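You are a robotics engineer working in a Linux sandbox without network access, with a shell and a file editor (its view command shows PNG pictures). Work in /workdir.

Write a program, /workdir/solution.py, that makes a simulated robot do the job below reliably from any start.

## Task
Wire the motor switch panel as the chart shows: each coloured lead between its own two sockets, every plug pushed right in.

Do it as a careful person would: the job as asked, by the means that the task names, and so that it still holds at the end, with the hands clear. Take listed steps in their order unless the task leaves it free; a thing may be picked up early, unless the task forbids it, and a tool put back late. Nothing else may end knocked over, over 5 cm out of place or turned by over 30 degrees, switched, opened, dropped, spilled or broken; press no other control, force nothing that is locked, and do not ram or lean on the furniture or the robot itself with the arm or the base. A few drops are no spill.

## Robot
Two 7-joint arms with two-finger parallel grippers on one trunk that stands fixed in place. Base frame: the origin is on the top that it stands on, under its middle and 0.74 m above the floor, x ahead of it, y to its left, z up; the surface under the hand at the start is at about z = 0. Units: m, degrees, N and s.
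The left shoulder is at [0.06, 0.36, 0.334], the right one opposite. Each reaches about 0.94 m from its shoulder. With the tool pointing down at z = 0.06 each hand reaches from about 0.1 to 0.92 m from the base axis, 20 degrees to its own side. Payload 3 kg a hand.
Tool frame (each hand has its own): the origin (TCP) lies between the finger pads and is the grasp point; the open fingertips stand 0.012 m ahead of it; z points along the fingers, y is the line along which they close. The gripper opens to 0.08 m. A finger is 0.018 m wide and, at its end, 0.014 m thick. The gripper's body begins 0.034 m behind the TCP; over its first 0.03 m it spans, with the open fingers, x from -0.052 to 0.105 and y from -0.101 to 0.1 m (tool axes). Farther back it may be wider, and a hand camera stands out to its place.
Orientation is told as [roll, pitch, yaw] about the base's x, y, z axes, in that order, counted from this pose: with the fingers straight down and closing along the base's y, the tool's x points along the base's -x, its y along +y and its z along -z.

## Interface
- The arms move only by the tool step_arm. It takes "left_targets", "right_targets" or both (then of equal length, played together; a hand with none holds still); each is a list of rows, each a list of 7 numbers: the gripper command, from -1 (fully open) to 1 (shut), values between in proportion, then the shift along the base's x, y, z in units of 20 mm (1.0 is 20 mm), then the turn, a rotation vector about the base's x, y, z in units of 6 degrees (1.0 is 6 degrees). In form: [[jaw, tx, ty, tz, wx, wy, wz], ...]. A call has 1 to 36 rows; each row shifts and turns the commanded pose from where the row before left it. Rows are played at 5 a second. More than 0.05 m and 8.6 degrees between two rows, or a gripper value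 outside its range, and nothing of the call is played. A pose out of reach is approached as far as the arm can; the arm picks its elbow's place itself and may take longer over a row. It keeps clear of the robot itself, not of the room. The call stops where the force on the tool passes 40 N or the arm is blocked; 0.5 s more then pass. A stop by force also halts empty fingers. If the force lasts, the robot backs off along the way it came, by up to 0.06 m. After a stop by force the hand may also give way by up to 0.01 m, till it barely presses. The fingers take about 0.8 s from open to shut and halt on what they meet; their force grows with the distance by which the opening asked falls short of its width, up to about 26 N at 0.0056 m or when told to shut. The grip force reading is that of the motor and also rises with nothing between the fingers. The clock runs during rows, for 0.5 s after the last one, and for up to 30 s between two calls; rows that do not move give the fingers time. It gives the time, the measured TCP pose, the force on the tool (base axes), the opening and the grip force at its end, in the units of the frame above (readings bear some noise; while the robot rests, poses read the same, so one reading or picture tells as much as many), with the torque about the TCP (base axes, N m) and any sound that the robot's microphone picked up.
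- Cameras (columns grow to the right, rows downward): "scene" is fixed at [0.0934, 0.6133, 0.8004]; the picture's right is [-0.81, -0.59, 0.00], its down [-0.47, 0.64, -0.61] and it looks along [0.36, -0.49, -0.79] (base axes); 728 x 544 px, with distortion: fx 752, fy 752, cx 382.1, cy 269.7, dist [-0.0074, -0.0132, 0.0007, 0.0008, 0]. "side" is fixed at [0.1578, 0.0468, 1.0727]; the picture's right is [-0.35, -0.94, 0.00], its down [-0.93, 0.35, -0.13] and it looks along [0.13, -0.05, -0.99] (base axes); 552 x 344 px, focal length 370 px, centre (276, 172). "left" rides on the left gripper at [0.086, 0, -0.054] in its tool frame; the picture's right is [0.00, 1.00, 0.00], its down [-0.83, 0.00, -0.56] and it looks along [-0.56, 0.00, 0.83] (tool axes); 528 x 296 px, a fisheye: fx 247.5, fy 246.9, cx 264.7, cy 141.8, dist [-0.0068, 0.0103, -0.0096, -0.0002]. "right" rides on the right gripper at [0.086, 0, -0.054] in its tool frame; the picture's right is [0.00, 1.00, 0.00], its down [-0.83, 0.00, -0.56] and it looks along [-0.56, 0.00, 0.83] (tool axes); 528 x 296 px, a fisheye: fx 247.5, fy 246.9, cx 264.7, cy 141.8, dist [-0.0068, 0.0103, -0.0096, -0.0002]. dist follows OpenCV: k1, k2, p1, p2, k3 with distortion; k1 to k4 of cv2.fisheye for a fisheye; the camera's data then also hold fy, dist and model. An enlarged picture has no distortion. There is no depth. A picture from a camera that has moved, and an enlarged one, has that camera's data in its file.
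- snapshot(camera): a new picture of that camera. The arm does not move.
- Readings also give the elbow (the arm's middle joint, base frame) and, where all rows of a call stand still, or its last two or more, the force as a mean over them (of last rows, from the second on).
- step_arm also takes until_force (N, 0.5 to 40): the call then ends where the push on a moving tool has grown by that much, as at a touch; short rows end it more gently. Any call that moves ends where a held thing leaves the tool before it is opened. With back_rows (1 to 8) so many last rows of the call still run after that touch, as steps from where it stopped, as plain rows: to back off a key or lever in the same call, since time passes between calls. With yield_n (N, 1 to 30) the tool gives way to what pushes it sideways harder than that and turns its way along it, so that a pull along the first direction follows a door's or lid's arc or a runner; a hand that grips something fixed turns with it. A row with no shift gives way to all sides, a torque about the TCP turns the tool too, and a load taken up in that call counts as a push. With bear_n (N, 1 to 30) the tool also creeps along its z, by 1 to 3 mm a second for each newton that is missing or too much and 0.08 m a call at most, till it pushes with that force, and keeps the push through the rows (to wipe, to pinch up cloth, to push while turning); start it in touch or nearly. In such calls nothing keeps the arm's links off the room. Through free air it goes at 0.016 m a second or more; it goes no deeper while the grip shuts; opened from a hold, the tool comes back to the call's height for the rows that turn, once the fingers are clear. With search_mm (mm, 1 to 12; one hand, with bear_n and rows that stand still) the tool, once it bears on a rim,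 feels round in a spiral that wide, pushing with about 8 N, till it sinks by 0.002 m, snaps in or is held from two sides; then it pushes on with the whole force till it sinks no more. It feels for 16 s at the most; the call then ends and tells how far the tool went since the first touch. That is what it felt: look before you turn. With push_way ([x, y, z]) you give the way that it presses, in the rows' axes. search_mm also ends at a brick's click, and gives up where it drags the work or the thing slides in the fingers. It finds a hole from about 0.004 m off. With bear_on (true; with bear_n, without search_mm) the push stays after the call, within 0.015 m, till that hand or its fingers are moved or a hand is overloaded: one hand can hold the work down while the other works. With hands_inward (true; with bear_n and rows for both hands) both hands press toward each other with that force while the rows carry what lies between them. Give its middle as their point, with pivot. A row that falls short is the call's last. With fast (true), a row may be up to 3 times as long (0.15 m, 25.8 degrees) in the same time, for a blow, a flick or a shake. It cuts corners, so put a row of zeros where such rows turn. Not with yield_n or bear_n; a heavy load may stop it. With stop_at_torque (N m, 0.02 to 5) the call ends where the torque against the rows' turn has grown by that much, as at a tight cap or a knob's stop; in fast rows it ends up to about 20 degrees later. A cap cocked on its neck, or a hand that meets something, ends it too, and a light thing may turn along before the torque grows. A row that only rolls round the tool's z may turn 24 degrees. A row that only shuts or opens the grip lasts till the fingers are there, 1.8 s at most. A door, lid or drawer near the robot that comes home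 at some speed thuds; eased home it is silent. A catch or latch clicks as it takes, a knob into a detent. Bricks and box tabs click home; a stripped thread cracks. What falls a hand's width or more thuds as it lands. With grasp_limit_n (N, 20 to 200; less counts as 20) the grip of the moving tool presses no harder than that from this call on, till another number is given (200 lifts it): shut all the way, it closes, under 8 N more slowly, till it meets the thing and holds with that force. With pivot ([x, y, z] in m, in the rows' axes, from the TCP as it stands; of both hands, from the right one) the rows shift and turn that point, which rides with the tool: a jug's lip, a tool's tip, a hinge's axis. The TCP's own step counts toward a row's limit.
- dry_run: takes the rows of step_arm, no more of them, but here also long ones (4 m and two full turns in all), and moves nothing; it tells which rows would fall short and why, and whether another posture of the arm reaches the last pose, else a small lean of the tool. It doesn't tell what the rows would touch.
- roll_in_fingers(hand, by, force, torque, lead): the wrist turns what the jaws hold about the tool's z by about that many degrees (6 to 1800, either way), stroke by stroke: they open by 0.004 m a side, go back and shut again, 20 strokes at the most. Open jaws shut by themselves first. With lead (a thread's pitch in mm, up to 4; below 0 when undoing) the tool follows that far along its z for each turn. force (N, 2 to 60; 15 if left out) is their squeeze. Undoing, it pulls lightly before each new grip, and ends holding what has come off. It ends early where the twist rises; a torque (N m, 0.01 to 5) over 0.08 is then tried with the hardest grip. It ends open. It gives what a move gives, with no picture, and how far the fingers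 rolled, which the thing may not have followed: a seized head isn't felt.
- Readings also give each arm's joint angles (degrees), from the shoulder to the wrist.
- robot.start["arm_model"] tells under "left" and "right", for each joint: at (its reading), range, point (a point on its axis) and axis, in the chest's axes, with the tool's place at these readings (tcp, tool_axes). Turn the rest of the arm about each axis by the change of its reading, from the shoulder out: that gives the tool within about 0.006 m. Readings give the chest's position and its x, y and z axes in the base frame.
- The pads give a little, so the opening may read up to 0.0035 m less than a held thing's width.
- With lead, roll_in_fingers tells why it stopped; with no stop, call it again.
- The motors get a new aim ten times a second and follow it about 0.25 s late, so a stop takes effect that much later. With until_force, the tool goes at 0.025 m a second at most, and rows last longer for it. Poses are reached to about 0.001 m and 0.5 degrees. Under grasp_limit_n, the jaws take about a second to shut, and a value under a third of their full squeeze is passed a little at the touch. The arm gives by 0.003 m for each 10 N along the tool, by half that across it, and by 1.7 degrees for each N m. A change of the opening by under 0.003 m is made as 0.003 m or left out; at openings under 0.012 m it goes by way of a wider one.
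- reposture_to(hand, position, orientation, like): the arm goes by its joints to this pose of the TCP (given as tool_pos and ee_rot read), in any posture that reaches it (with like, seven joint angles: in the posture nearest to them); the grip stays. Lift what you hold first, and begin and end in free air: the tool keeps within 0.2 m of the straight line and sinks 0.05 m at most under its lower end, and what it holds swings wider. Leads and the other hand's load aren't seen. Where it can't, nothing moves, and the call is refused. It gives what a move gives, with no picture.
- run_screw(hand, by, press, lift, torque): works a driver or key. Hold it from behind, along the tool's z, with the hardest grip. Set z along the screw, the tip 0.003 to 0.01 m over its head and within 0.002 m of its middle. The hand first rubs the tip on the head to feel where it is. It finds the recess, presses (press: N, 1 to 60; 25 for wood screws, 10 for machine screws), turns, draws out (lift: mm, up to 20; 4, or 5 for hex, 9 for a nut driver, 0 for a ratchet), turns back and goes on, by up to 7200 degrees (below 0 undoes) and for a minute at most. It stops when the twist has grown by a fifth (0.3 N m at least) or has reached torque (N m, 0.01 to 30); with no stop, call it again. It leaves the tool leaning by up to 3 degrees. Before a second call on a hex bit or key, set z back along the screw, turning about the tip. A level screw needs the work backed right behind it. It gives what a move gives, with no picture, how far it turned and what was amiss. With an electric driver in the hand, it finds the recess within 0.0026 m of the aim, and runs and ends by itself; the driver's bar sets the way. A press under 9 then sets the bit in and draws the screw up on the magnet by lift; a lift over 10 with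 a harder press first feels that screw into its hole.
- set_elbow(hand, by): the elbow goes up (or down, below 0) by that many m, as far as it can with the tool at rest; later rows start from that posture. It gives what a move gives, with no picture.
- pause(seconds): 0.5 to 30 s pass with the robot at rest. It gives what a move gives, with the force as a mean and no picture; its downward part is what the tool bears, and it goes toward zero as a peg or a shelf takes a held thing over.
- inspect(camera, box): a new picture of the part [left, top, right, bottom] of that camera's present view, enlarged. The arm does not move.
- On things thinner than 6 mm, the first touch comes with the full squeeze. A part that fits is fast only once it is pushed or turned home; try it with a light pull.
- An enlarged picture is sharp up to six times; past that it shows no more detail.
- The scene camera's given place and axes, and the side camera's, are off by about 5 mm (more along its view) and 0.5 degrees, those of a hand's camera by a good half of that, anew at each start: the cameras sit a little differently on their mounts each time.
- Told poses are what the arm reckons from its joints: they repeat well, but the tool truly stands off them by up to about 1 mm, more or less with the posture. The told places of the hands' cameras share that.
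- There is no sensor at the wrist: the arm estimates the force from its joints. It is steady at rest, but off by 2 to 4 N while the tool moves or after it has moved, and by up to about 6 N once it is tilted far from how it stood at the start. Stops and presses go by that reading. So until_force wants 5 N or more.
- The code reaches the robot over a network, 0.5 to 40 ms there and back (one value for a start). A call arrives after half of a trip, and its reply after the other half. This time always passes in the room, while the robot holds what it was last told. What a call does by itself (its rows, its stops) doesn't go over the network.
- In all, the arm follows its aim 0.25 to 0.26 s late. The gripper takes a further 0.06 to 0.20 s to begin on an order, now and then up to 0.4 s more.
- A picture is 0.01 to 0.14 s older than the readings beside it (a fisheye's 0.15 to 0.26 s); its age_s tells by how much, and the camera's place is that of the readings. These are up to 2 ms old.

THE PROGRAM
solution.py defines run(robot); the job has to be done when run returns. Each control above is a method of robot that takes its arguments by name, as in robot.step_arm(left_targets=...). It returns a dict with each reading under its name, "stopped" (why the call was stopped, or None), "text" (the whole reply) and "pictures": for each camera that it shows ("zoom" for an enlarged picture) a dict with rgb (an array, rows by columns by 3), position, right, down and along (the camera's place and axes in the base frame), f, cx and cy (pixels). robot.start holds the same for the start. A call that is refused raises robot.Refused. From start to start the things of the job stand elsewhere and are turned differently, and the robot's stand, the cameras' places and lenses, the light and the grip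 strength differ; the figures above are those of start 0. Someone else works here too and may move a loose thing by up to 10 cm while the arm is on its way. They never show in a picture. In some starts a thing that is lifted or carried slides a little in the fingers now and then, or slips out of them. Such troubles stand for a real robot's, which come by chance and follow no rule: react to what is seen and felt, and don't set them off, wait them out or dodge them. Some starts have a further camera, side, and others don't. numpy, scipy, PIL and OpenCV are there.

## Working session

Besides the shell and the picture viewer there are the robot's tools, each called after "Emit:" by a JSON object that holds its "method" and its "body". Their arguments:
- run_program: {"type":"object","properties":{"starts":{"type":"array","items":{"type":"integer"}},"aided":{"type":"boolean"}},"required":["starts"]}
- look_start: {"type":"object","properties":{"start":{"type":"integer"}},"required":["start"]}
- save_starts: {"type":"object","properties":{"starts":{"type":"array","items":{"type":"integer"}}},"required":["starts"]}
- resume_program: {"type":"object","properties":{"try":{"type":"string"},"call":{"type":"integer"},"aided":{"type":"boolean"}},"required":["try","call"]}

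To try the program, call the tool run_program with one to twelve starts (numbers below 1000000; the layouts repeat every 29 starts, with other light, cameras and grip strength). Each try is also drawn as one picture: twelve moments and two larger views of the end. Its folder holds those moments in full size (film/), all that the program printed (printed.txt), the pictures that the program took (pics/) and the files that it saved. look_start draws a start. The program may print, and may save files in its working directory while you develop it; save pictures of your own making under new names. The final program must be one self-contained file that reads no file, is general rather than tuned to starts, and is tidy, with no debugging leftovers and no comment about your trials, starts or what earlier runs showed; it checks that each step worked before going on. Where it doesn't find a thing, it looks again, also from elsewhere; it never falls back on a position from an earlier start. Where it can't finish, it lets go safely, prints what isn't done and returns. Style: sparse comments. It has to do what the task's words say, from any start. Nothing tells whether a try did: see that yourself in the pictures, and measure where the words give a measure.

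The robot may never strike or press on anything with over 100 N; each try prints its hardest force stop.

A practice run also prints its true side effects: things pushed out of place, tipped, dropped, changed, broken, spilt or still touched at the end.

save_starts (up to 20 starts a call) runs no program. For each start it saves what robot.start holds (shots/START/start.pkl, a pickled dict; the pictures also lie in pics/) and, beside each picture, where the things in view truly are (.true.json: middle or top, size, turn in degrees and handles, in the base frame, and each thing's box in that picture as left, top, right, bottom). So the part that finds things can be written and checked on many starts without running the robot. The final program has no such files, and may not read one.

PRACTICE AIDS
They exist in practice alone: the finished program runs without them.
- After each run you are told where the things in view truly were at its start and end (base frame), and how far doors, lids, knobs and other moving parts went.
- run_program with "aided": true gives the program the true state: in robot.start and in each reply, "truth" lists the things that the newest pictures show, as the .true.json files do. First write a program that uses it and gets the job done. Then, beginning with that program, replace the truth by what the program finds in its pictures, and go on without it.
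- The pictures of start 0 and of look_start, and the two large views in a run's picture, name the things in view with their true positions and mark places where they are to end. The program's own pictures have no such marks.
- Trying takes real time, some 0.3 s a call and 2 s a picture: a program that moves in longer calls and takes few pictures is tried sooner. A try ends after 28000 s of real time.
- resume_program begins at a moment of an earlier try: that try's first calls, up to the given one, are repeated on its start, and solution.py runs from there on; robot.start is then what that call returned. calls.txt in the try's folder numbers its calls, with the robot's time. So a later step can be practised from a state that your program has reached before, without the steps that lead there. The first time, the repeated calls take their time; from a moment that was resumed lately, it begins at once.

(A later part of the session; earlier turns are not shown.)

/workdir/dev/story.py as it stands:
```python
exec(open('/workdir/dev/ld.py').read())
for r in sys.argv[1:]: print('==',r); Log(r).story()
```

Emit:
{"method": "run_program", "body": {"starts": [2,13,14,15,16,17,18,20,24,25], "aided": true}}

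```text
start 2: the program ran to its end; ended at 617 s after 448 calls; force stops 0; side effects: none; picture: runs/026_start2/film.png
truly, at the start (base frame, m): yellow link lead middle [0.229, 0.11, 0.003]; yellow plug middle [0.31, 0.14, 0.006], turned -85.0 degrees; yellow plug middle [0.314, 0.094, 0.006], turned -85.0 degrees; green link lead middle [0.288, 0.048, 0.003]; green plug middle [0.373, 0.061, 0.006], turned -96.0 degrees; green plug middle [0.367, 0.015, 0.006], turned -96.0 degrees; blue link lead middle [0.242, -0.149, 0.003]; blue plug middle [0.331, -0.03, 0.006], turned -83.0 degrees; blue plug middle [0.358, -0.243, 0.006], turned -83.0 degrees; red link lead middle [0.245, -0.327, 0.003]; red plug middle [0.329, -0.31, 0.006], turned -94.0 degrees; red plug middle [0.325, -0.356, 0.006], turned -94.0 degrees; black link lead middle [0.219, -0.408, 0.003]; black plug middle [0.304, -0.393, 0.006], turned -95.0 degrees; black plug middle [0.3, -0.438, 0.006], turned -95.0 degrees; white link lead middle [0.392, 0.273, 0.003]
truly, at the end (base frame, m): yellow link lead middle [0.341, -0.156, 0.031]; yellow plug middle [0.42, -0.122, 0.05], turned -90.0 degrees; yellow plug middle [0.42, -0.186, 0.05], turned -90.0 degrees; green link lead middle [0.353, -0.349, 0.034]; green plug middle [0.42, -0.402, 0.05], turned -90.0 degrees; green plug middle [0.42, -0.3, 0.05], turned -90.0 degrees; blue link lead middle [0.341, -0.07, 0.028]; blue plug middle [0.42, 0.082, 0.05], turned -90.0 degrees; blue plug middle [0.42, -0.224, 0.05], turned -90.0 degrees; red link lead middle [0.353, 0.068, 0.038]; red plug middle [0.42, 0.018, 0.05], turned -92.0 degrees; red plug middle [0.42, 0.12, 0.05], turned -90.0 degrees; black link lead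 middle [0.342, -0.312, 0.035]; black plug middle [0.42, -0.262, 0.05], turned -90.0 degrees; black plug middle [0.42, -0.364, 0.05], turned -90.0 degrees; white link lead middle [0.342, -0.051, 0.031]
wired at 530.1
proud before {}
pulled 5 2.1
proud before {5: np.float64(0.001744862098365385)}
pulled 10 2.2
press 5 {5: 1.8, 10: 2.5}
press 10 {10: 2.5}
All six leads are wired and every plug is right in.

start 13: the program ran to its end; ended at 535 s after 412 calls; force stops 0; side effects: none; picture: runs/026_start13/film.png
truly, at the start (base frame, m): yellow link lead middle [0.285, 0.205, 0.003]; yellow plug middle [0.368, 0.226, 0.006], turned -91.0 degrees; yellow plug middle [0.367, 0.18, 0.006], turned -91.0 degrees; green link lead middle [0.27, 0.115, 0.003]; green plug middle [0.35, 0.146, 0.006], turned -84.0 degrees; green plug middle [0.355, 0.101, 0.006], turned -83.0 degrees; blue link lead middle [0.241, -0.056, 0.003]; blue plug middle [0.347, 0.048, 0.006], turned -92.0 degrees; blue plug middle [0.339, -0.167, 0.006], turned -92.0 degrees; red link lead middle [0.255, -0.225, 0.003]; red plug middle [0.337, -0.201, 0.006], turned -90.0 degrees; red plug middle [0.338, -0.247, 0.006], turned -90.0 degrees; black link lead middle [0.227, -0.337, 0.003]; black plug middle [0.311, -0.32, 0.006], turned -94.0 degrees; black plug middle [0.308, -0.366, 0.006], turned -94.0 degrees; white link lead middle [0.399, 0.401, 0.003]
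truly, at the end (base frame, m): yellow link lead middle [0.34, -0.054, 0.034]; yellow plug middle [0.42, -0.022, 0.05], turned -90.0 degrees; yellow plug middle [0.42, -0.086, 0.05], turned -90.0 degrees; green link lead middle [0.352, -0.25, 0.035]; green plug middle [0.42, -0.302, 0.05], turned -90.0 degrees; green plug middle [0.42, -0.2, 0.05], turned -89.0 degrees; blue link lead middle [0.341, 0.029, 0.029]; blue plug middle [0.42, 0.182, 0.05], turned -90.0 degrees; blue plug middle [0.42, -0.124, 0.05], turned -90.0 degrees; red link lead middle [0.353, 0.167, 0.037]; red plug middle [0.42, 0.118, 0.05], turned -90.0 degrees; red plug middle [0.42, 0.22, 0.05], turned -90.0 degrees; black link lead middle [0.342, -0.212, 0.036]; black plug middle [0.42, -0.162, 0.05], turned -90.0 degrees; black plug middle [0.42, -0.264, 0.05], turned -90.0 degrees; white link lead middle [0.34, 0.047, 0.035]
wired at 451.1
proud before {}
pulled 0 3.0
proud before {0: np.float64(0.0033517954117261873)}
pulled 5 2.1
press 0 {0: 3.5, 5: 1.5}
press 5 {5: 1.5}
All six leads are wired and every plug is right in.

start 14: the program ran to its end; ended at 535 s after 408 calls; force stops 0; side effects: none; picture: runs/026_start14/film.png
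truly, at the start (base frame, m): yellow link lead middle [0.263, 0.288, 0.003]; yellow plug middle [0.348, 0.297, 0.006], turned -99.0 degrees; yellow plug middle [0.341, 0.252, 0.006], turned -99.0 degrees; green link lead middle [0.302, 0.179, 0.003]; green plug middle [0.382, 0.207, 0.006], turned -86.0 degrees; green plug middle [0.386, 0.161, 0.006], turned -86.0 degrees; blue link lead middle [0.237, -0.005, 0.003]; blue plug middle [0.337, 0.105, 0.006], turned -89.0 degrees; blue plug middle [0.342, -0.11, 0.006], turned -89.0 degrees; red link lead middle [0.29, -0.177, 0.003]; red plug middle [0.37, -0.147, 0.006], turned -85.0 degrees; red plug middle [0.374, -0.193, 0.006], turned -85.0 degrees; black link lead middle [0.235, -0.255, 0.003]; black plug middle [0.32, -0.265, 0.006], turned -112.0 degrees; black plug middle [0.303, -0.308, 0.006], turned -112.0 degrees; white link lead middle [0.272, 0.394, 0.003]
truly, at the end (base frame, m): yellow link lead middle [0.341, -0.005, 0.034]; yellow plug middle [0.42, 0.028, 0.05], turned -90.0 degrees; yellow plug middle [0.42, -0.036, 0.05], turned -90.0 degrees; green link lead middle [0.352, -0.2, 0.036]; green plug middle [0.42, -0.252, 0.05], turned -90.0 degrees; green plug middle [0.42, -0.15, 0.05], turned -89.0 degrees; blue link lead middle [0.341, 0.079, 0.028]; blue plug middle [0.42, 0.232, 0.05], turned -90.0 degrees; blue plug middle [0.42, -0.074, 0.05], turned -90.0 degrees; red link lead middle [0.353, 0.217, 0.037]; red plug middle [0.42, 0.168, 0.05], turned -90.0 degrees; red plug middle [0.42, 0.27, 0.05], turned -90.0 degrees; black link lead middle [0.342, -0.162, 0.035]; black plug middle [0.42, -0.112, 0.05], turned -90.0 degrees; black plug middle [0.42, -0.214, 0.05], turned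 -89.0 degrees; white link lead middle [0.34, 0.098, 0.036]
wired at 452.3
proud before {}
pulled 1 2.2
proud before {1: np.float64(0.0020455789858677843)}
pulled 2 2.5
press 2 {2: 2.4, 1: 2.0}
press 1 {1: 2.0}
All six leads are wired and every plug is right in.

start 15: the program ran to its end; ended at 564 s after 420 calls; force stops 0; side effects: none; picture: runs/026_start15/film.png
truly, at the start (base frame, m): yellow link lead middle [0.295, 0.243, 0.003]; yellow plug middle [0.381, 0.242, 0.006], turned -106.0 degrees; yellow plug middle [0.368, 0.198, 0.006], turned -106.0 degrees; green link lead middle [0.271, 0.123, 0.003]; green plug middle [0.354, 0.142, 0.006], turned -92.0 degrees; green plug middle [0.353, 0.096, 0.006], turned -92.0 degrees; blue link lead middle [0.213, -0.067, 0.003]; blue plug middle [0.312, 0.044, 0.006], turned -88.0 degrees; blue plug middle [0.319, -0.171, 0.006], turned -88.0 degrees; red link lead middle [0.285, -0.217, 0.003]; red plug middle [0.37, -0.211, 0.006], turned -102.0 degrees; red plug middle [0.36, -0.256, 0.006], turned -102.0 degrees; black link lead middle [0.333, -0.425, 0.003]; black plug middle [0.392, -0.363, 0.006], turned -59.0 degrees; black plug middle [0.416, -0.403, 0.006], turned -59.0 degrees; white link lead middle [0.338, 0.365, 0.003]
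truly, at the end (base frame, m): yellow link lead middle [0.34, -0.055, 0.035]; yellow plug middle [0.42, -0.022, 0.05], turned -90.0 degrees; yellow plug middle [0.42, -0.086, 0.05], turned -90.0 degrees; green link lead middle [0.353, -0.249, 0.036]; green plug middle [0.42, -0.302, 0.05], turned -90.0 degrees; green plug middle [0.42, -0.2, 0.05], turned -90.0 degrees; blue link lead middle [0.341, 0.031, 0.029]; blue plug middle [0.42, 0.182, 0.05], turned -90.0 degrees; blue plug middle [0.42, -0.124, 0.05], turned -90.0 degrees; red link lead middle [0.353, 0.167, 0.038]; red plug middle [0.42, 0.118, 0.05], turned -91.0 degrees; red plug middle [0.42, 0.22, 0.05], turned -90.0 degrees; black link lead middle [0.342, -0.212, 0.035]; black plug middle [0.42, -0.162, 0.05], turned -90.0 degrees; black plug middle [0.42, -0.264, 0.05], turned -90.0 degrees; white link lead middle [0.34, 0.048, 0.035]
Trying again: the fingers met something beside the blue lead
wired at 478.8
proud before {}
pulled 1 2.1
proud before {1: np.float64(0.0022194272478720904), 3: np.float64(0.00674663479929012)}
pulled 10 2.0
press 1 {1: 2.2, 10: 1.9}
press 10 {10: 1.8}
All six leads are wired and every plug is right in.

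start 16: the program ran to its end; ended at 584 s after 437 calls; force stops 0; side effects: none; picture: runs/026_start16/film.png
truly, at the start (base frame, m): yellow link lead middle [0.249, 0.244, 0.003]; yellow plug middle [0.334, 0.248, 0.006], turned -102.0 degrees; yellow plug middle [0.325, 0.204, 0.006], turned -102.0 degrees; green link lead middle [0.249, 0.019, 0.006]; green plug middle [0.335, 0.007, 0.006], turned -110.0 degrees; green plug middle [0.318, -0.025, 0.006], turned -105.0 degrees; blue link lead middle [0.27, -0.051, 0.003]; blue plug middle [0.366, 0.063, 0.006], turned -86.0 degrees; blue plug middle [0.379, -0.152, 0.006], turned -86.0 degrees; red link lead middle [0.287, -0.251, 0.003]; red plug middle [0.361, -0.209, 0.006], turned -76.0 degrees; red plug middle [0.372, -0.253, 0.006], turned -76.0 degrees; black link lead middle [0.224, -0.34, 0.003]; black plug middle [0.304, -0.308, 0.006], turned -83.0 degrees; black plug middle [0.309, -0.353, 0.006], turned -83.0 degrees; white link lead middle [0.375, 0.331, 0.003]
truly, at the end (base frame, m): yellow link lead middle [0.341, -0.053, 0.033]; yellow plug middle [0.42, -0.022, 0.05], turned -90.0 degrees; yellow plug middle [0.42, -0.086, 0.05], turned -90.0 degrees; green link lead middle [0.353, -0.248, 0.036]; green plug middle [0.42, -0.302, 0.05], turned -91.0 degrees; green plug middle [0.42, -0.2, 0.05], turned -90.0 degrees; blue link lead middle [0.347, 0.031, 0.02]; blue plug middle [0.42, 0.182, 0.05], turned -90.0 degrees; blue plug middle [0.42, -0.124, 0.05], turned -90.0 degrees; red link lead middle [0.354, 0.167, 0.037]; red plug middle [0.42, 0.118, 0.05], turned -91.0 degrees; red plug middle [0.42, 0.22, 0.05], turned -90.0 degrees; black link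 lead middle [0.342, -0.212, 0.034]; black plug middle [0.42, -0.162, 0.05], turned -90.0 degrees; black plug middle [0.42, -0.264, 0.05], turned -90.0 degrees; white link lead middle [0.34, 0.048, 0.035]
Trying again: the fingers met something beside the white lead
wired at 504.2
proud before {}
pulled 4 2.2
proud before {4: np.float64(0.002331168057517898)}
pulled 8 2.1
press 4 {4: 2.4, 8: 2.1}
press 8 {8: 2.2}
All six leads are wired and every plug is right in.

start 17: the program ran to its end; ended at 573 s after 433 calls; force stops 0; side effects: none; picture: runs/026_start17/film.png
truly, at the start (base frame, m): yellow link lead middle [0.282, 0.225, 0.003]; yellow plug middle [0.368, 0.227, 0.006], turned -104.0 degrees; yellow plug middle [0.357, 0.182, 0.006], turned -104.0 degrees; green link lead middle [0.224, 0.117, 0.003]; green plug middle [0.305, 0.145, 0.006], turned -86.0 degrees; green plug middle [0.308, 0.099, 0.006], turned -86.0 degrees; blue link lead middle [0.235, -0.052, 0.003]; blue plug middle [0.327, 0.065, 0.006], turned -85.0 degrees; blue plug middle [0.347, -0.149, 0.006], turned -85.0 degrees; red link lead middle [0.209, -0.225, 0.003]; red plug middle [0.292, -0.203, 0.006], turned -91.0 degrees; red plug middle [0.291, -0.249, 0.006], turned -91.0 degrees; black link lead middle [0.225, -0.326, 0.003]; black plug middle [0.301, -0.288, 0.006], turned -79.0 degrees; black plug middle [0.31, -0.333, 0.006], turned -79.0 degrees; white link lead middle [0.409, 0.305, 0.003]
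truly, at the end (base frame, m): yellow link lead middle [0.34, -0.054, 0.034]; yellow plug middle [0.42, -0.022, 0.05], turned -90.0 degrees; yellow plug middle [0.42, -0.086, 0.05], turned -90.0 degrees; green link lead middle [0.352, -0.25, 0.036]; green plug middle [0.42, -0.302, 0.05], turned -90.0 degrees; green plug middle [0.42, -0.2, 0.05], turned -89.0 degrees; blue link lead middle [0.342, 0.03, 0.028]; blue plug middle [0.42, 0.182, 0.05], turned -90.0 degrees; blue plug middle [0.42, -0.124, 0.05], turned -90.0 degrees; red link lead middle [0.353, 0.167, 0.037]; red plug middle [0.42, 0.118, 0.05], turned -90.0 degrees; red plug middle [0.42, 0.22, 0.05], turned -90.0 degrees; black link lead middle [0.342, -0.213, 0.034]; black plug middle [0.42, -0.162, 0.05], turned -90.0 degrees; black plug middle [0.42, -0.264, 0.05], turned -89.0 degrees; white link lead middle [0.342, 0.046, 0.03]
wired at 491.4
proud before {}
pulled 9 2.0
proud before {9: np.float64(0.0020464563613753674)}
pulled 4 1.8
press 4 {4: 2.2, 9: 2.0}
press 9 {9: 2.0}
All six leads are wired and every plug is right in.

start 18: the program ran to its end; ended at 531 s after 407 calls; force stops 0; side effects: none; picture: runs/026_start18/film.png
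truly, at the start (base frame, m): yellow link lead middle [0.259, 0.233, 0.003]; yellow plug middle [0.345, 0.236, 0.006], turned -103.0 degrees; yellow plug middle [0.335, 0.192, 0.006], turned -103.0 degrees; green link lead middle [0.197, -0.012, 0.005]; green plug middle [0.275, 0.02, 0.006], turned -82.0 degrees; green plug middle [0.284, -0.026, 0.006], turned -85.0 degrees; blue link lead middle [0.247, 0.021, 0.004]; blue plug middle [0.381, 0.088, 0.006], turned -110.0 degrees; blue plug middle [0.307, -0.113, 0.006], turned -109.0 degrees; red link lead middle [0.287, -0.187, 0.003]; red plug middle [0.371, -0.168, 0.006], turned -93.0 degrees; red plug middle [0.368, -0.214, 0.006], turned -93.0 degrees; black link lead middle [0.23, -0.366, 0.003]; black plug middle [0.291, -0.305, 0.006], turned -61.0 degrees; black plug middle [0.313, -0.346, 0.006], turned -61.0 degrees; white link lead middle [0.309, 0.34, 0.003]
truly, at the end (base frame, m): yellow link lead middle [0.34, -0.055, 0.034]; yellow plug middle [0.42, -0.022, 0.05], turned -90.0 degrees; yellow plug middle [0.42, -0.086, 0.05], turned -90.0 degrees; green link lead middle [0.353, -0.249, 0.036]; green plug middle [0.42, -0.302, 0.05], turned -90.0 degrees; green plug middle [0.42, -0.2, 0.05], turned -89.0 degrees; blue link lead middle [0.342, 0.029, 0.028]; blue plug middle [0.42, 0.182, 0.05], turned -90.0 degrees; blue plug middle [0.42, -0.124, 0.05], turned -90.0 degrees; red link lead middle [0.353, 0.167, 0.038]; red plug middle [0.42, 0.118, 0.05], turned -90.0 degrees; red plug middle [0.42, 0.22, 0.05], turned -90.0 degrees; black link lead middle [0.342, -0.212, 0.035]; black plug middle [0.42, -0.162, 0.05], turned -90.0 degrees; black plug middle [0.42, -0.264, 0.05], turned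 -89.0 degrees; white link lead middle [0.34, 0.048, 0.034]
wired at 448.6
proud before {}
pulled 2 2.1
proud before {2: np.float64(0.002301981642321099)}
pulled 0 2.4
press 0 {0: 2.6, 2: 2.3}
press 2 {2: 2.3}
All six leads are wired and every plug is right in.

start 20: the program ran to its end; ended at 579 s after 430 calls; force stops 0; side effects: none; picture: runs/026_start20/film.png
truly, at the start (base frame, m): yellow link lead middle [0.202, 0.213, 0.003]; yellow plug middle [0.286, 0.233, 0.006], turned -92.0 degrees; yellow plug middle [0.284, 0.187, 0.006], turned -92.0 degrees; green link lead middle [0.278, 0.021, 0.003]; green plug middle [0.363, 0.014, 0.006], turned -110.0 degrees; green plug middle [0.348, -0.029, 0.006], turned -110.0 degrees; blue link lead middle [0.223, -0.045, 0.003]; blue plug middle [0.328, 0.061, 0.006], turned -91.0 degrees; blue plug middle [0.324, -0.154, 0.006], turned -91.0 degrees; red link lead middle [0.227, -0.254, 0.003]; red plug middle [0.302, -0.213, 0.006], turned -77.0 degrees; red plug middle [0.313, -0.257, 0.006], turned -76.0 degrees; black link lead middle [0.255, -0.337, 0.003]; black plug middle [0.34, -0.328, 0.006], turned -99.0 degrees; black plug middle [0.332, -0.373, 0.006], turned -99.0 degrees; white link lead middle [0.374, 0.381, 0.003]
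truly, at the end (base frame, m): yellow link lead middle [0.34, -0.054, 0.034]; yellow plug middle [0.42, -0.022, 0.05], turned -90.0 degrees; yellow plug middle [0.42, -0.086, 0.05], turned -90.0 degrees; green link lead middle [0.352, -0.248, 0.037]; green plug middle [0.42, -0.302, 0.05], turned -91.0 degrees; green plug middle [0.42, -0.2, 0.05], turned -90.0 degrees; blue link lead middle [0.341, 0.029, 0.028]; blue plug middle [0.42, 0.182, 0.05], turned -90.0 degrees; blue plug middle [0.42, -0.124, 0.05], turned -90.0 degrees; red link lead middle [0.353, 0.167, 0.038]; red plug middle [0.42, 0.118, 0.05], turned -91.0 degrees; red plug middle [0.42, 0.22, 0.05], turned -90.0 degrees; black link lead middle [0.342, -0.212, 0.036]; black plug middle [0.42, -0.162, 0.05], turned -90.0 degrees; black plug middle [0.42, -0.264, 0.05], turned -90.0 degrees; white link lead middle [0.341, 0.047, 0.032]
wired at 494.9
proud before {}
pulled 6 2.4
proud before {6: np.float64(0.0025536537920818007)}
pulled 2 2.0
press 2 {2: 2.4, 6: 2.4}
press 6 {6: 2.6}
All six leads are wired and every plug is right in.

start 24: the program ran to its end; ended at 548 s after 407 calls; force stops 1, the hardest at 43 N; side effects: none; picture: runs/026_start24/film.png
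truly, at the start (base frame, m): yellow link lead middle [0.215, 0.132, 0.003]; yellow plug middle [0.3, 0.121, 0.006], turned -113.0 degrees; yellow plug middle [0.282, 0.079, 0.006], turned -113.0 degrees; green link lead middle [0.303, 0.062, 0.003]; green plug middle [0.382, 0.102, 0.006], turned -99.0 degrees; green plug middle [0.375, 0.057, 0.006], turned -99.0 degrees; blue link lead middle [0.24, -0.139, 0.003]; blue plug middle [0.351, -0.041, 0.006], turned -95.0 degrees; blue plug middle [0.332, -0.255, 0.006], turned -95.0 degrees; red link lead middle [0.293, -0.303, 0.003]; red plug middle [0.378, -0.299, 0.006], turned -103.0 degrees; red plug middle [0.368, -0.343, 0.006], turned -103.0 degrees; black link lead middle [0.228, -0.432, 0.003]; black plug middle [0.313, -0.418, 0.006], turned -96.0 degrees; black plug middle [0.308, -0.464, 0.006], turned -96.0 degrees; white link lead middle [0.342, 0.222, 0.003]
truly, at the end (base frame, m): yellow link lead middle [0.34, -0.154, 0.035]; yellow plug middle [0.42, -0.122, 0.05], turned -90.0 degrees; yellow plug middle [0.42, -0.186, 0.05], turned -90.0 degrees; green link lead middle [0.352, -0.346, 0.042]; green plug middle [0.42, -0.402, 0.05], turned -90.0 degrees; green plug middle [0.42, -0.3, 0.05], turned -89.0 degrees; blue link lead middle [0.341, -0.07, 0.029]; blue plug middle [0.42, 0.082, 0.05], turned -90.0 degrees; blue plug middle [0.42, -0.224, 0.05], turned -90.0 degrees; red link lead middle [0.353, 0.067, 0.038]; red plug middle [0.42, 0.018, 0.05], turned -90.0 degrees; red plug middle [0.42, 0.12, 0.05], turned -90.0 degrees; black link lead middle [0.343, -0.312, 0.034]; black plug middle [0.42, -0.262, 0.05], turned -90.0 degrees; black plug middle [0.42, -0.364, 0.05], turned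 -89.0 degrees; white link lead middle [0.34, -0.053, 0.037]
wired at 456.8
proud before {}
pulled 10 1.9
proud before {10: np.float64(0.002059557091728878)}
pulled 11 2.7
press 10 {10: 2.1, 11: 2.8}
press 11 {11: 2.7}
All six leads are wired and every plug is right in.

start 25: the program ran to its end; ended at 626 s after 444 calls; force stops 0; side effects: none; picture: runs/026_start25/film.png
truly, at the start (base frame, m): yellow link lead middle [0.173, 0.109, 0.003]; yellow plug middle [0.258, 0.12, 0.006], turned -98.0 degrees; yellow plug middle [0.251, 0.075, 0.006], turned -98.0 degrees; green link lead middle [0.294, 0.052, 0.003]; green plug middle [0.378, 0.076, 0.006], turned -97.0 degrees; green plug middle [0.373, 0.03, 0.006], turned -97.0 degrees; blue link lead middle [0.233, -0.174, 0.003]; blue plug middle [0.317, -0.052, 0.006], turned -82.0 degrees; blue plug middle [0.351, -0.265, 0.006], turned -81.0 degrees; red link lead middle [0.196, -0.173, 0.006]; red plug middle [0.283, -0.181, 0.006], turned -110.0 degrees; red plug middle [0.262, -0.225, 0.006], turned -110.0 degrees; black link lead middle [0.257, -0.373, 0.003]; black plug middle [0.341, -0.392, 0.006], turned -118.0 degrees; black plug middle [0.32, -0.432, 0.006], turned -118.0 degrees; white link lead middle [0.365, 0.258, 0.003]
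truly, at the end (base frame, m): yellow link lead middle [0.341, -0.156, 0.032]; yellow plug middle [0.42, -0.122, 0.05], turned -90.0 degrees; yellow plug middle [0.42, -0.186, 0.05], turned -90.0 degrees; green link lead middle [0.353, -0.347, 0.036]; green plug middle [0.42, -0.402, 0.05], turned -90.0 degrees; green plug middle [0.42, -0.3, 0.05], turned -90.0 degrees; blue link lead middle [0.342, -0.07, 0.029]; blue plug middle [0.42, 0.082, 0.05], turned -90.0 degrees; blue plug middle [0.42, -0.224, 0.05], turned -90.0 degrees; red link lead middle [0.354, 0.067, 0.035]; red plug middle [0.42, 0.018, 0.05], turned -90.0 degrees; red plug middle [0.42, 0.12, 0.05], turned -90.0 degrees; black link lead middle [0.342, -0.312, 0.036]; black plug middle [0.42, -0.262, 0.05], turned -90.0 degrees; black plug middle [0.42, -0.364, 0.05], turned -89.0 degrees; white link lead middle [0.34, -0.05, 0.035]
wired at 535.7
proud before {}
pulled 10 2.3
proud before {10: np.float64(0.002420652250848492)}
pulled 2 2.1
press 2 {2: 1.9, 10: 2.4}
press 10 {10: 2.4}
All six leads are wired and every plug is right in.
```

```bash
cd /workdir; python3 dev/story.py 026_start24 026_start15 026_start16 026_start2 026_start25 | cut -c1-170
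```

```text
== 026_start24
#15 t=20 yellow park right plug [-146.  219.] -24 hand -24 0.0 goal [ -49. -620.] side 1 cost 7.1
#33 t=58 green park right plug [-42. 245.] -6 hand -6 -0.25 goal [  69. -440.] side -1 cost 13.1
#50 t=94 blue -> 7 left plug [ -97. -113.] -5 hand -5 0.0 goal  side 1 cost 1.0
#68 t=117 blue -> 1 left plug [-77. 101.] -5 hand -5 0.0 goal  side -1 cost 0.4
#87 t=144 yellow -> 6 right plug [ -41. -621.] 8 hand 8 0.0 goal  side 1 cost 1.4
#108 t=182 yellow -> 5 left plug [-51.  29.] 24 hand 7 -0.13 goal  side -1 cost 2.0
#127 t=210 white -> 4 right plug [ -5. 391.] 35 hand -11 0.0 goal  side 1 cost 4.8
     #134 fit d=[8.2 0.  0.3] rise 3.1 q 0.69 ring [-0.4  0.5] 0.39 
#148 t=246 white -> 3 left plug [-38. 148.] 28 hand -1 -0.25 goal  side -1 cost 4.5
     #153 fit d=[ 5.8  0.6 -0.2] rise -2.0 q 0.60 ring [0.  0.3] 0.43 
#167 t=272 red -> 0 left plug [ -62. -202.] -13 hand -13 0.0 goal  side 1 cost 3.8
#188 t=308 red -> 2 right plug [-55. 343.] 34 hand 11 -0.25 goal  side -1 cost 3.7
#207 t=336 black -> 8 right plug [-117. -276.] -5 hand -5 0.2 goal  side -1 cost 4.7
#228 t=371 black -> 10 left plug [ -32. -182.] -17 hand 1 -0.32 goal  side 1 cost 6.6
#247 t=397 green -> 11 right plug [  79. -442.] -12 hand -12 -0.25 goal  side -1 cost 8.0
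#269 t=438 green -> 9 right plug [ -24. -342.] -30 hand 11 -0.25 goal  side 1 cost 12.0
     #274 fit d=[ 8.8 -0.2 -0.2] rise 0.5 q 0.53 ring [-0.9  0.1] 0.57 err [-2.06 -0.96  0.6 ] tilt 90 yaw 1
#297 t=463 black -> 10 right seated [ -10. -223.] 0 hand 0 -0.25 goal  side 0 cost 6.0
#327 t=485 green -> 11 right seated [ -10. -261.] 0 hand 0 -0.25 goal  side 0 cost 5.7
#358 t=508 black -> 10 right seated [ -12. -223.] 0 hand 0 -0.25 goal  side 0 cost 6.0
#382 t=526 green -> 11 right seated [ -13. -261.] 0 hand 0 -0.25 goal  side 0 cost 5.7
== 026_start15
#15 t=19 yellow park right plug [-61. 239.] -16 hand -16 -0.13 goal [  70. -620.] side 1 cost 3.0
#33 t=56 green park left plug [-74. 183.] -2 hand -2 0.0 goal [ 71. 620.] side -1 cost 10.1
#49 t=88 blue -> 7 left plug [-110. -131.] 1 hand 1 0.0 goal  side 1 cost 4.5
     # 51 trouble {'text': 'the fingers met something beside the blue lead'}
#59 t=105 blue -> 1 right plug [-116.   85.] 1 hand 1 0.0 goal  side -1 cost 3.9
#78 t=133 blue -> 7 left plug [-122. -110.] -67 hand -67 0.0 goal  side 1 cost 1.6
#97 t=162 yellow -> 6 right plug [  77. -621.] 7 hand 7 0.0 goal  side 1 cost 0.6
#118 t=200 yellow -> 5 left plug [-50.  25.] 23 hand 0 0.0 goal  side -1 cost 3.1
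     #123 fit d=[ 2.7 -0.2 -0.3] rise -2.5 q 0.80 ring [0.3 0.4] 0.44 err [ 0.44 -0.47 -0.16] tilt 88 yaw 1
#137 t=227 white -> 4 right plug [-36. 340.] -34 hand -34 0.0 goal  side 1 cost 1.4
#159 t=268 white -> 3 right plug [-39. 125.] 18 hand 1 -0.25 goal  side -1 cost 2.7
#177 t=294 red -> 0 left plug [ -68. -215.] -12 hand -12 0.0 goal  side 1 cost 3.2
#198 t=330 red -> 2 right plug [-45. 336.] 25 hand 8 -0.25 goal  side -1 cost 3.6
#216 t=355 black -> 8 right plug [ -37. -322.] 30 hand 30 0.0 goal  side -1 cost 2.3
#237 t=390 black -> 10 left plug [ -43. -196.] -26 hand -3 -0.25 goal  side 1 cost 3.1
#257 t=417 green -> 11 left plug [ 80. 620.] -8 hand -8 -0.25 goal  side -1 cost 5.4
     #265 fit d=[ 3.5 -0.2  0.4] rise -3.5 q 0.72 ring [0.1 0.2] 0.53 err [ 4.02 -0.84 -1.01] tilt 86 yaw 1
#280 t=462 green -> 9 left plug [ -50. -349.] -30 hand -7 -0.25 goal  side 1 cost 5.7
#307 t=482 blue -> 1 right seated [-10. 223.] 0 hand 0 0.0 goal  side 0 cost 0.2
#338 t=503 black -> 10 left seated [ -10. -223.] 0 hand 0 -0.25 goal  side 0 cost 1.1
#371 t=525 blue -> 1 right seated [-12. 223.] 0 hand 0 0.0 goal  side 0 cost 0.2
#395 t=543 black -> 10 left seated [ -12. -223.] 0 hand 0 -0.25 goal  side 0 cost 1.1
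== 026_start16
#15 t=20 yellow park right plug [-105.  244.] -12 hand -12 0.0 goal [  71. -590.] side 1 cost 2.2
#32 t=54 green park left plug [-94.  48.] -20 hand -20 0.0 goal [ 71. 620.] side -1 cost 9.2
#49 t=88 blue -> 7 left plug [ -50. -111.] 3 hand 3 -0.13 goal  side 1 cost 1.2
#68 t=113 blue -> 1 right plug [-64. 104.] 2 hand 2 0.0 goal  side -1 cost 0.2
#87 t=141 yellow -> 6 right plug [  79. -590.] 8 hand 8 0.0 goal  side 1 cost 0.6
     #94 fit d=[-1.2  0.3 -0.5] rise -2.8 q 0.89 ring [0. 0.] 0.43 err [-0.77  0.24 -0.38] tilt 87 yaw -1
#108 t=179 yellow -> 5 left plug [-49.  34.] 23 hand 0 0.0 goal  side -1 cost 3.1
#127 t=205 white park right cable [-55. 348.] 0 hand 0 0.0 goal [  71. -590.] side 1 cost 8.1
#144 t=240 white -> 4 right plug [ 160. -570.] 15 hand 15 0.0 goal  side 1 cost 6.0
     # 146 trouble {'text': 'the fingers met something beside the white lead'}
#153 t=254 white -> 4 right plug [ 160. -570.] 16 hand 16 -0.13 goal  side 1 cost 10.5
#176 t=294 white -> 3 right plug [-38. 118.] 8 hand 2 -0.25 goal  side -1 cost 2.8
#195 t=320 red -> 0 left plug [ -56. -212.] 14 hand 14 0.0 goal  side 1 cost 4.1
#216 t=356 red -> 2 right plug [-44. 331.] 24 hand 7 -0.25 goal  side -1 cost 3.6
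#235 t=383 black -> 8 left plug [-126. -267.] 7 hand 7 0.0 goal  side -1 cost 0.9
#256 t=417 black -> 10 left plug [ -43. -195.] -26 hand -3 -0.25 goal  side 1 cost 3.1
#275 t=443 green -> 11 left plug [ 81. 620.] -4 hand -4 -0.25 goal  side -1 cost 5.4
     #283 fit d=[0.  0.3 0.3] rise -2.7 q 0.74 ring [0.2 0.1] 0.52 err [ 1.16  0.51 -0.14] tilt 87 yaw 0
#298 t=487 green -> 9 left plug [ -51. -339.] -27 hand -9 -0.25 goal  side 1 cost 4.3
#326 t=507 white -> 4 left seated [-10.  57.] 0 hand 0 0.0 goal  side 0 cost 0.2
#356 t=527 black -> 8 left seated [ -10. -121.] 0 hand 0 0.0 goal  side 0 cost 0.2
#388 t=548 white -> 4 left seated [-12.  57.] 0 hand 0 0.0 goal  side 0 cost 0.2
#412 t=565 black -> 8 left seated [ -12. -121.] 0 hand 0 0.0 goal  side 0 cost 0.2
== 026_start2
#15 t=21 yellow park right plug [-122.  280.] 5 hand 5 0.0 goal [  11. -530.] side -1 cost 4.7
#32 t=56 green park right plug [-59. 202.] -7 hand -7 0.0 goal [  11. -410.] side -1 cost 12.1
#48 t=89 blue -> 7 left plug [ -70. -103.] 7 hand 7 0.0 goal  side 1 cost 0.7
#67 t=113 blue -> 1 left plug [-98. 110.] 6 hand 6 0.0 goal  side -1 cost 0.4
#86 t=140 yellow -> 6 right plug [   3. -587.] -4 hand -4 0.0 goal  side 1 cost 1.3
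     # 99 STOP/heard stopped in row 5 (right hand): it sank and bears again, or is held from two sides; the com None
       search 11.1  F [-1.0, 1.9, -1.2] w 0.0104
#110 t=186 yellow -> 5 left plug [-39.  24.] 12 hand 0 -0.25 goal  side -1 cost 2.0
     #115 fit d=[ 2.8 -0.  -0.1] rise -5.4 q 0.80 ring [-0.3  0.3] 0.54 err [ 2.95 -0.45 -0.57] tilt 84 yaw 2
#128 t=210 white park left plug [ 43. 438.] 1 hand 1 0.0 goal [ 11. 470.] side -1 cost 9.2
#144 t=242 white -> 4 right plug [ -2. 410.] -12 hand -12 0.0 goal  side 1 cost 1.2
     # 154 STOP/heard stopped in row 5 (right hand): it sank and bears again, or is held from two sides; the com None
       search 11.3  F [-1.8, -1.6, -1.2] w 0.0104
#162 t=275 white -> 4 left seated [-10.  57.] 0 hand 0 0.0 goal  side 1 cost 14.1
     # 167 STOP/heard None pop
#185 t=313 white -> 3 left plug [-42. 127.] 14 hand 2 -0.25 goal  side -1 cost 2.7
     #190 fit d=[0.3 0.3 0. ] rise -5.2 q 0.74 ring [0.1 0. ] 0.44 
#204 t=339 red -> 0 left plug [-102. -216.] -5 hand -5 0.0 goal  side 1 cost 4.1
#225 t=375 red -> 2 right plug [-48. 335.] 25 hand 2 -0.13 goal  side -1 cost 2.8
     # 234 STOP/heard stopped in row 5 (right hand): it sank and bears again, or is held from two sides; the com None
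       search 10.9  F [-1.5, 0.7, -1.6] w 0.0101
#245 t=405 black -> 8 right plug [-125. -252.] -5 hand -5 0.2 goal  side -1 cost 8.5
#267 t=442 black -> 10 left plug [ -42. -196.] -26 hand -3 -0.25 goal  side 1 cost 5.2
     #272 fit d=[3.  0.  0.5] rise 3.2 q 0.86 ring [0.  0.8] 0.53 err [-1.21 -0.67  0.34] tilt 93 yaw 0
     # 277 STOP/heard stopped in row 5 (left hand): it sank and bears again, or is held from two sides; the comm None
       search 13.2  F [-4.1, 0.2, -1.6] w 0.0101
#288 t=474 green -> 11 right plug [  21. -407.] -6 hand -6 -0.25 goal  side -1 cost 8.1
     #295 fit d=[ 0.7  0.6 -0.2] rise -3.2 q 0.75 ring [ 0.4 -0.2] 0.55 err [-0.84  0.6  -0.45] tilt 87 yaw 0
#309 t=510 green -> 9 right plug [ -54. -347.] -30 hand -13 -0.25 goal  side 1 cost 9.2
#337 t=535 yellow -> 5 left seated [-10.  19.] 0 hand 0 0.0 goal  side 0 cost 0.1
#369 t=556 black -> 10 right seated [ -10. -223.] 0 hand 0 -0.25 goal  side 0 cost 6.1
#399 t=579 yellow -> 5 left seated [-12.  19.] 0 hand 0 0.0 goal  side 0 cost 0.1
#423 t=596 black -> 10 right seated [ -12. -223.] 0 hand 0 -0.25 goal  side 0 cost 6.1
== 026_start25
#15 t=20 red park left plug [-167.  -84.] -20 hand -20 0.0 goal [ 71. 560.] side 1 cost 4.8
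#31 t=56 yellow park right plug [-171.  261.] -7 hand -7 0.0 goal [  11. -530.] side -1 cost 4.8
#50 t=99 green park right plug [-51. 217.] -7 hand -7 -0.13 goal [  10. -410.] side -1 cost 14.4
#68 t=136 blue -> 7 left plug [ -77. -123.] 12 hand 12 0.0 goal  side 1 cost 1.3
#87 t=160 blue -> 1 left plug [-112.   90.] 7 hand 7 0.0 goal  side -1 cost 0.4
#106 t=188 yellow -> 6 right plug [  -4. -587.] -7 hand -7 0.0 goal  side 1 cost 1.4
#127 t=225 yellow -> 5 left plug [-34.  22.] 13 hand 1 -0.25 goal  side -1 cost 2.9
     #132 fit d=[ 7.5  0.3 -0.2] rise -8.0 q 0.63 ring [2. 1.] 0.53 err [ 9.1   0.9  -2.21] tilt 81 yaw 3
       push 23.1 False F [-13.3, 3.2, -2.0] w 0.0101
#150 t=258 white park right plug [ 22. 394.] 14 hand -9 -0.42 goal [-62. 410.] side 1 cost 10.9
#166 t=292 white -> 4 right plug [-39. 409.] 11 hand 11 0.0 goal  side 1 cost 0.8
#187 t=327 white -> 3 left plug [-43. 131.] 20 hand 3 -0.25 goal  side -1 cost 3.3
     #192 fit d=[ 4.5  0.3 -0.3] rise -3.0 q 0.72 ring [2. 1.] 0.43 
#206 t=353 black -> 8 right plug [ -88. -250.] -28 hand -28 0.2 goal  side -1 cost 3.2
#227 t=388 black -> 10 left plug [ -42. -197.] -26 hand -3 -0.25 goal  side 1 cost 5.3
#246 t=416 red -> 0 left plug [ 83. 560.] 6 hand 6 0.0 goal  side 1 cost 2.3
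     #253 fit d=[ 1.8  0.3 -0.1] rise -3.0 q 0.85 ring [2.6 0.5] 0.37 err [ 2.4   1.64 -1.06] tilt 86 yaw -1
#267 t=452 red -> 2 right plug [-51. 340.] 27 hand 9 -0.25 goal  side -1 cost 3.2
#286 t=480 green -> 11 right plug [  19. -410.] -5 hand -5 -0.25 goal  side -1 cost 8.1
     #293 fit d=[ 0.5 -0.3 -0.3] rise -2.9 q 0.71 ring [ 0.8 -0.1] 0.56 err [-0.8   0.59 -0.54] tilt 87 yaw 1
#307 t=516 green -> 9 right plug [ -47. -350.] -31 hand -9 -0.25 goal  side 1 cost 9.7
#335 t=540 black -> 10 right seated [ -10. -223.] 0 hand 0 -0.25 goal  side 0 cost 6.1
#365 t=564 red -> 2 right seated [-10. 159.] 0 hand 0 0.0 goal  side 0 cost 0.1
#395 t=585 red -> 2 right seated [-12. 159.] 0 hand 0 0.0 goal  side 0 cost 0.1
#419 t=605 black -> 10 right seated [ -12. -223.] 0 hand 0 -0.25 goal  side 0 cost 6.1
```

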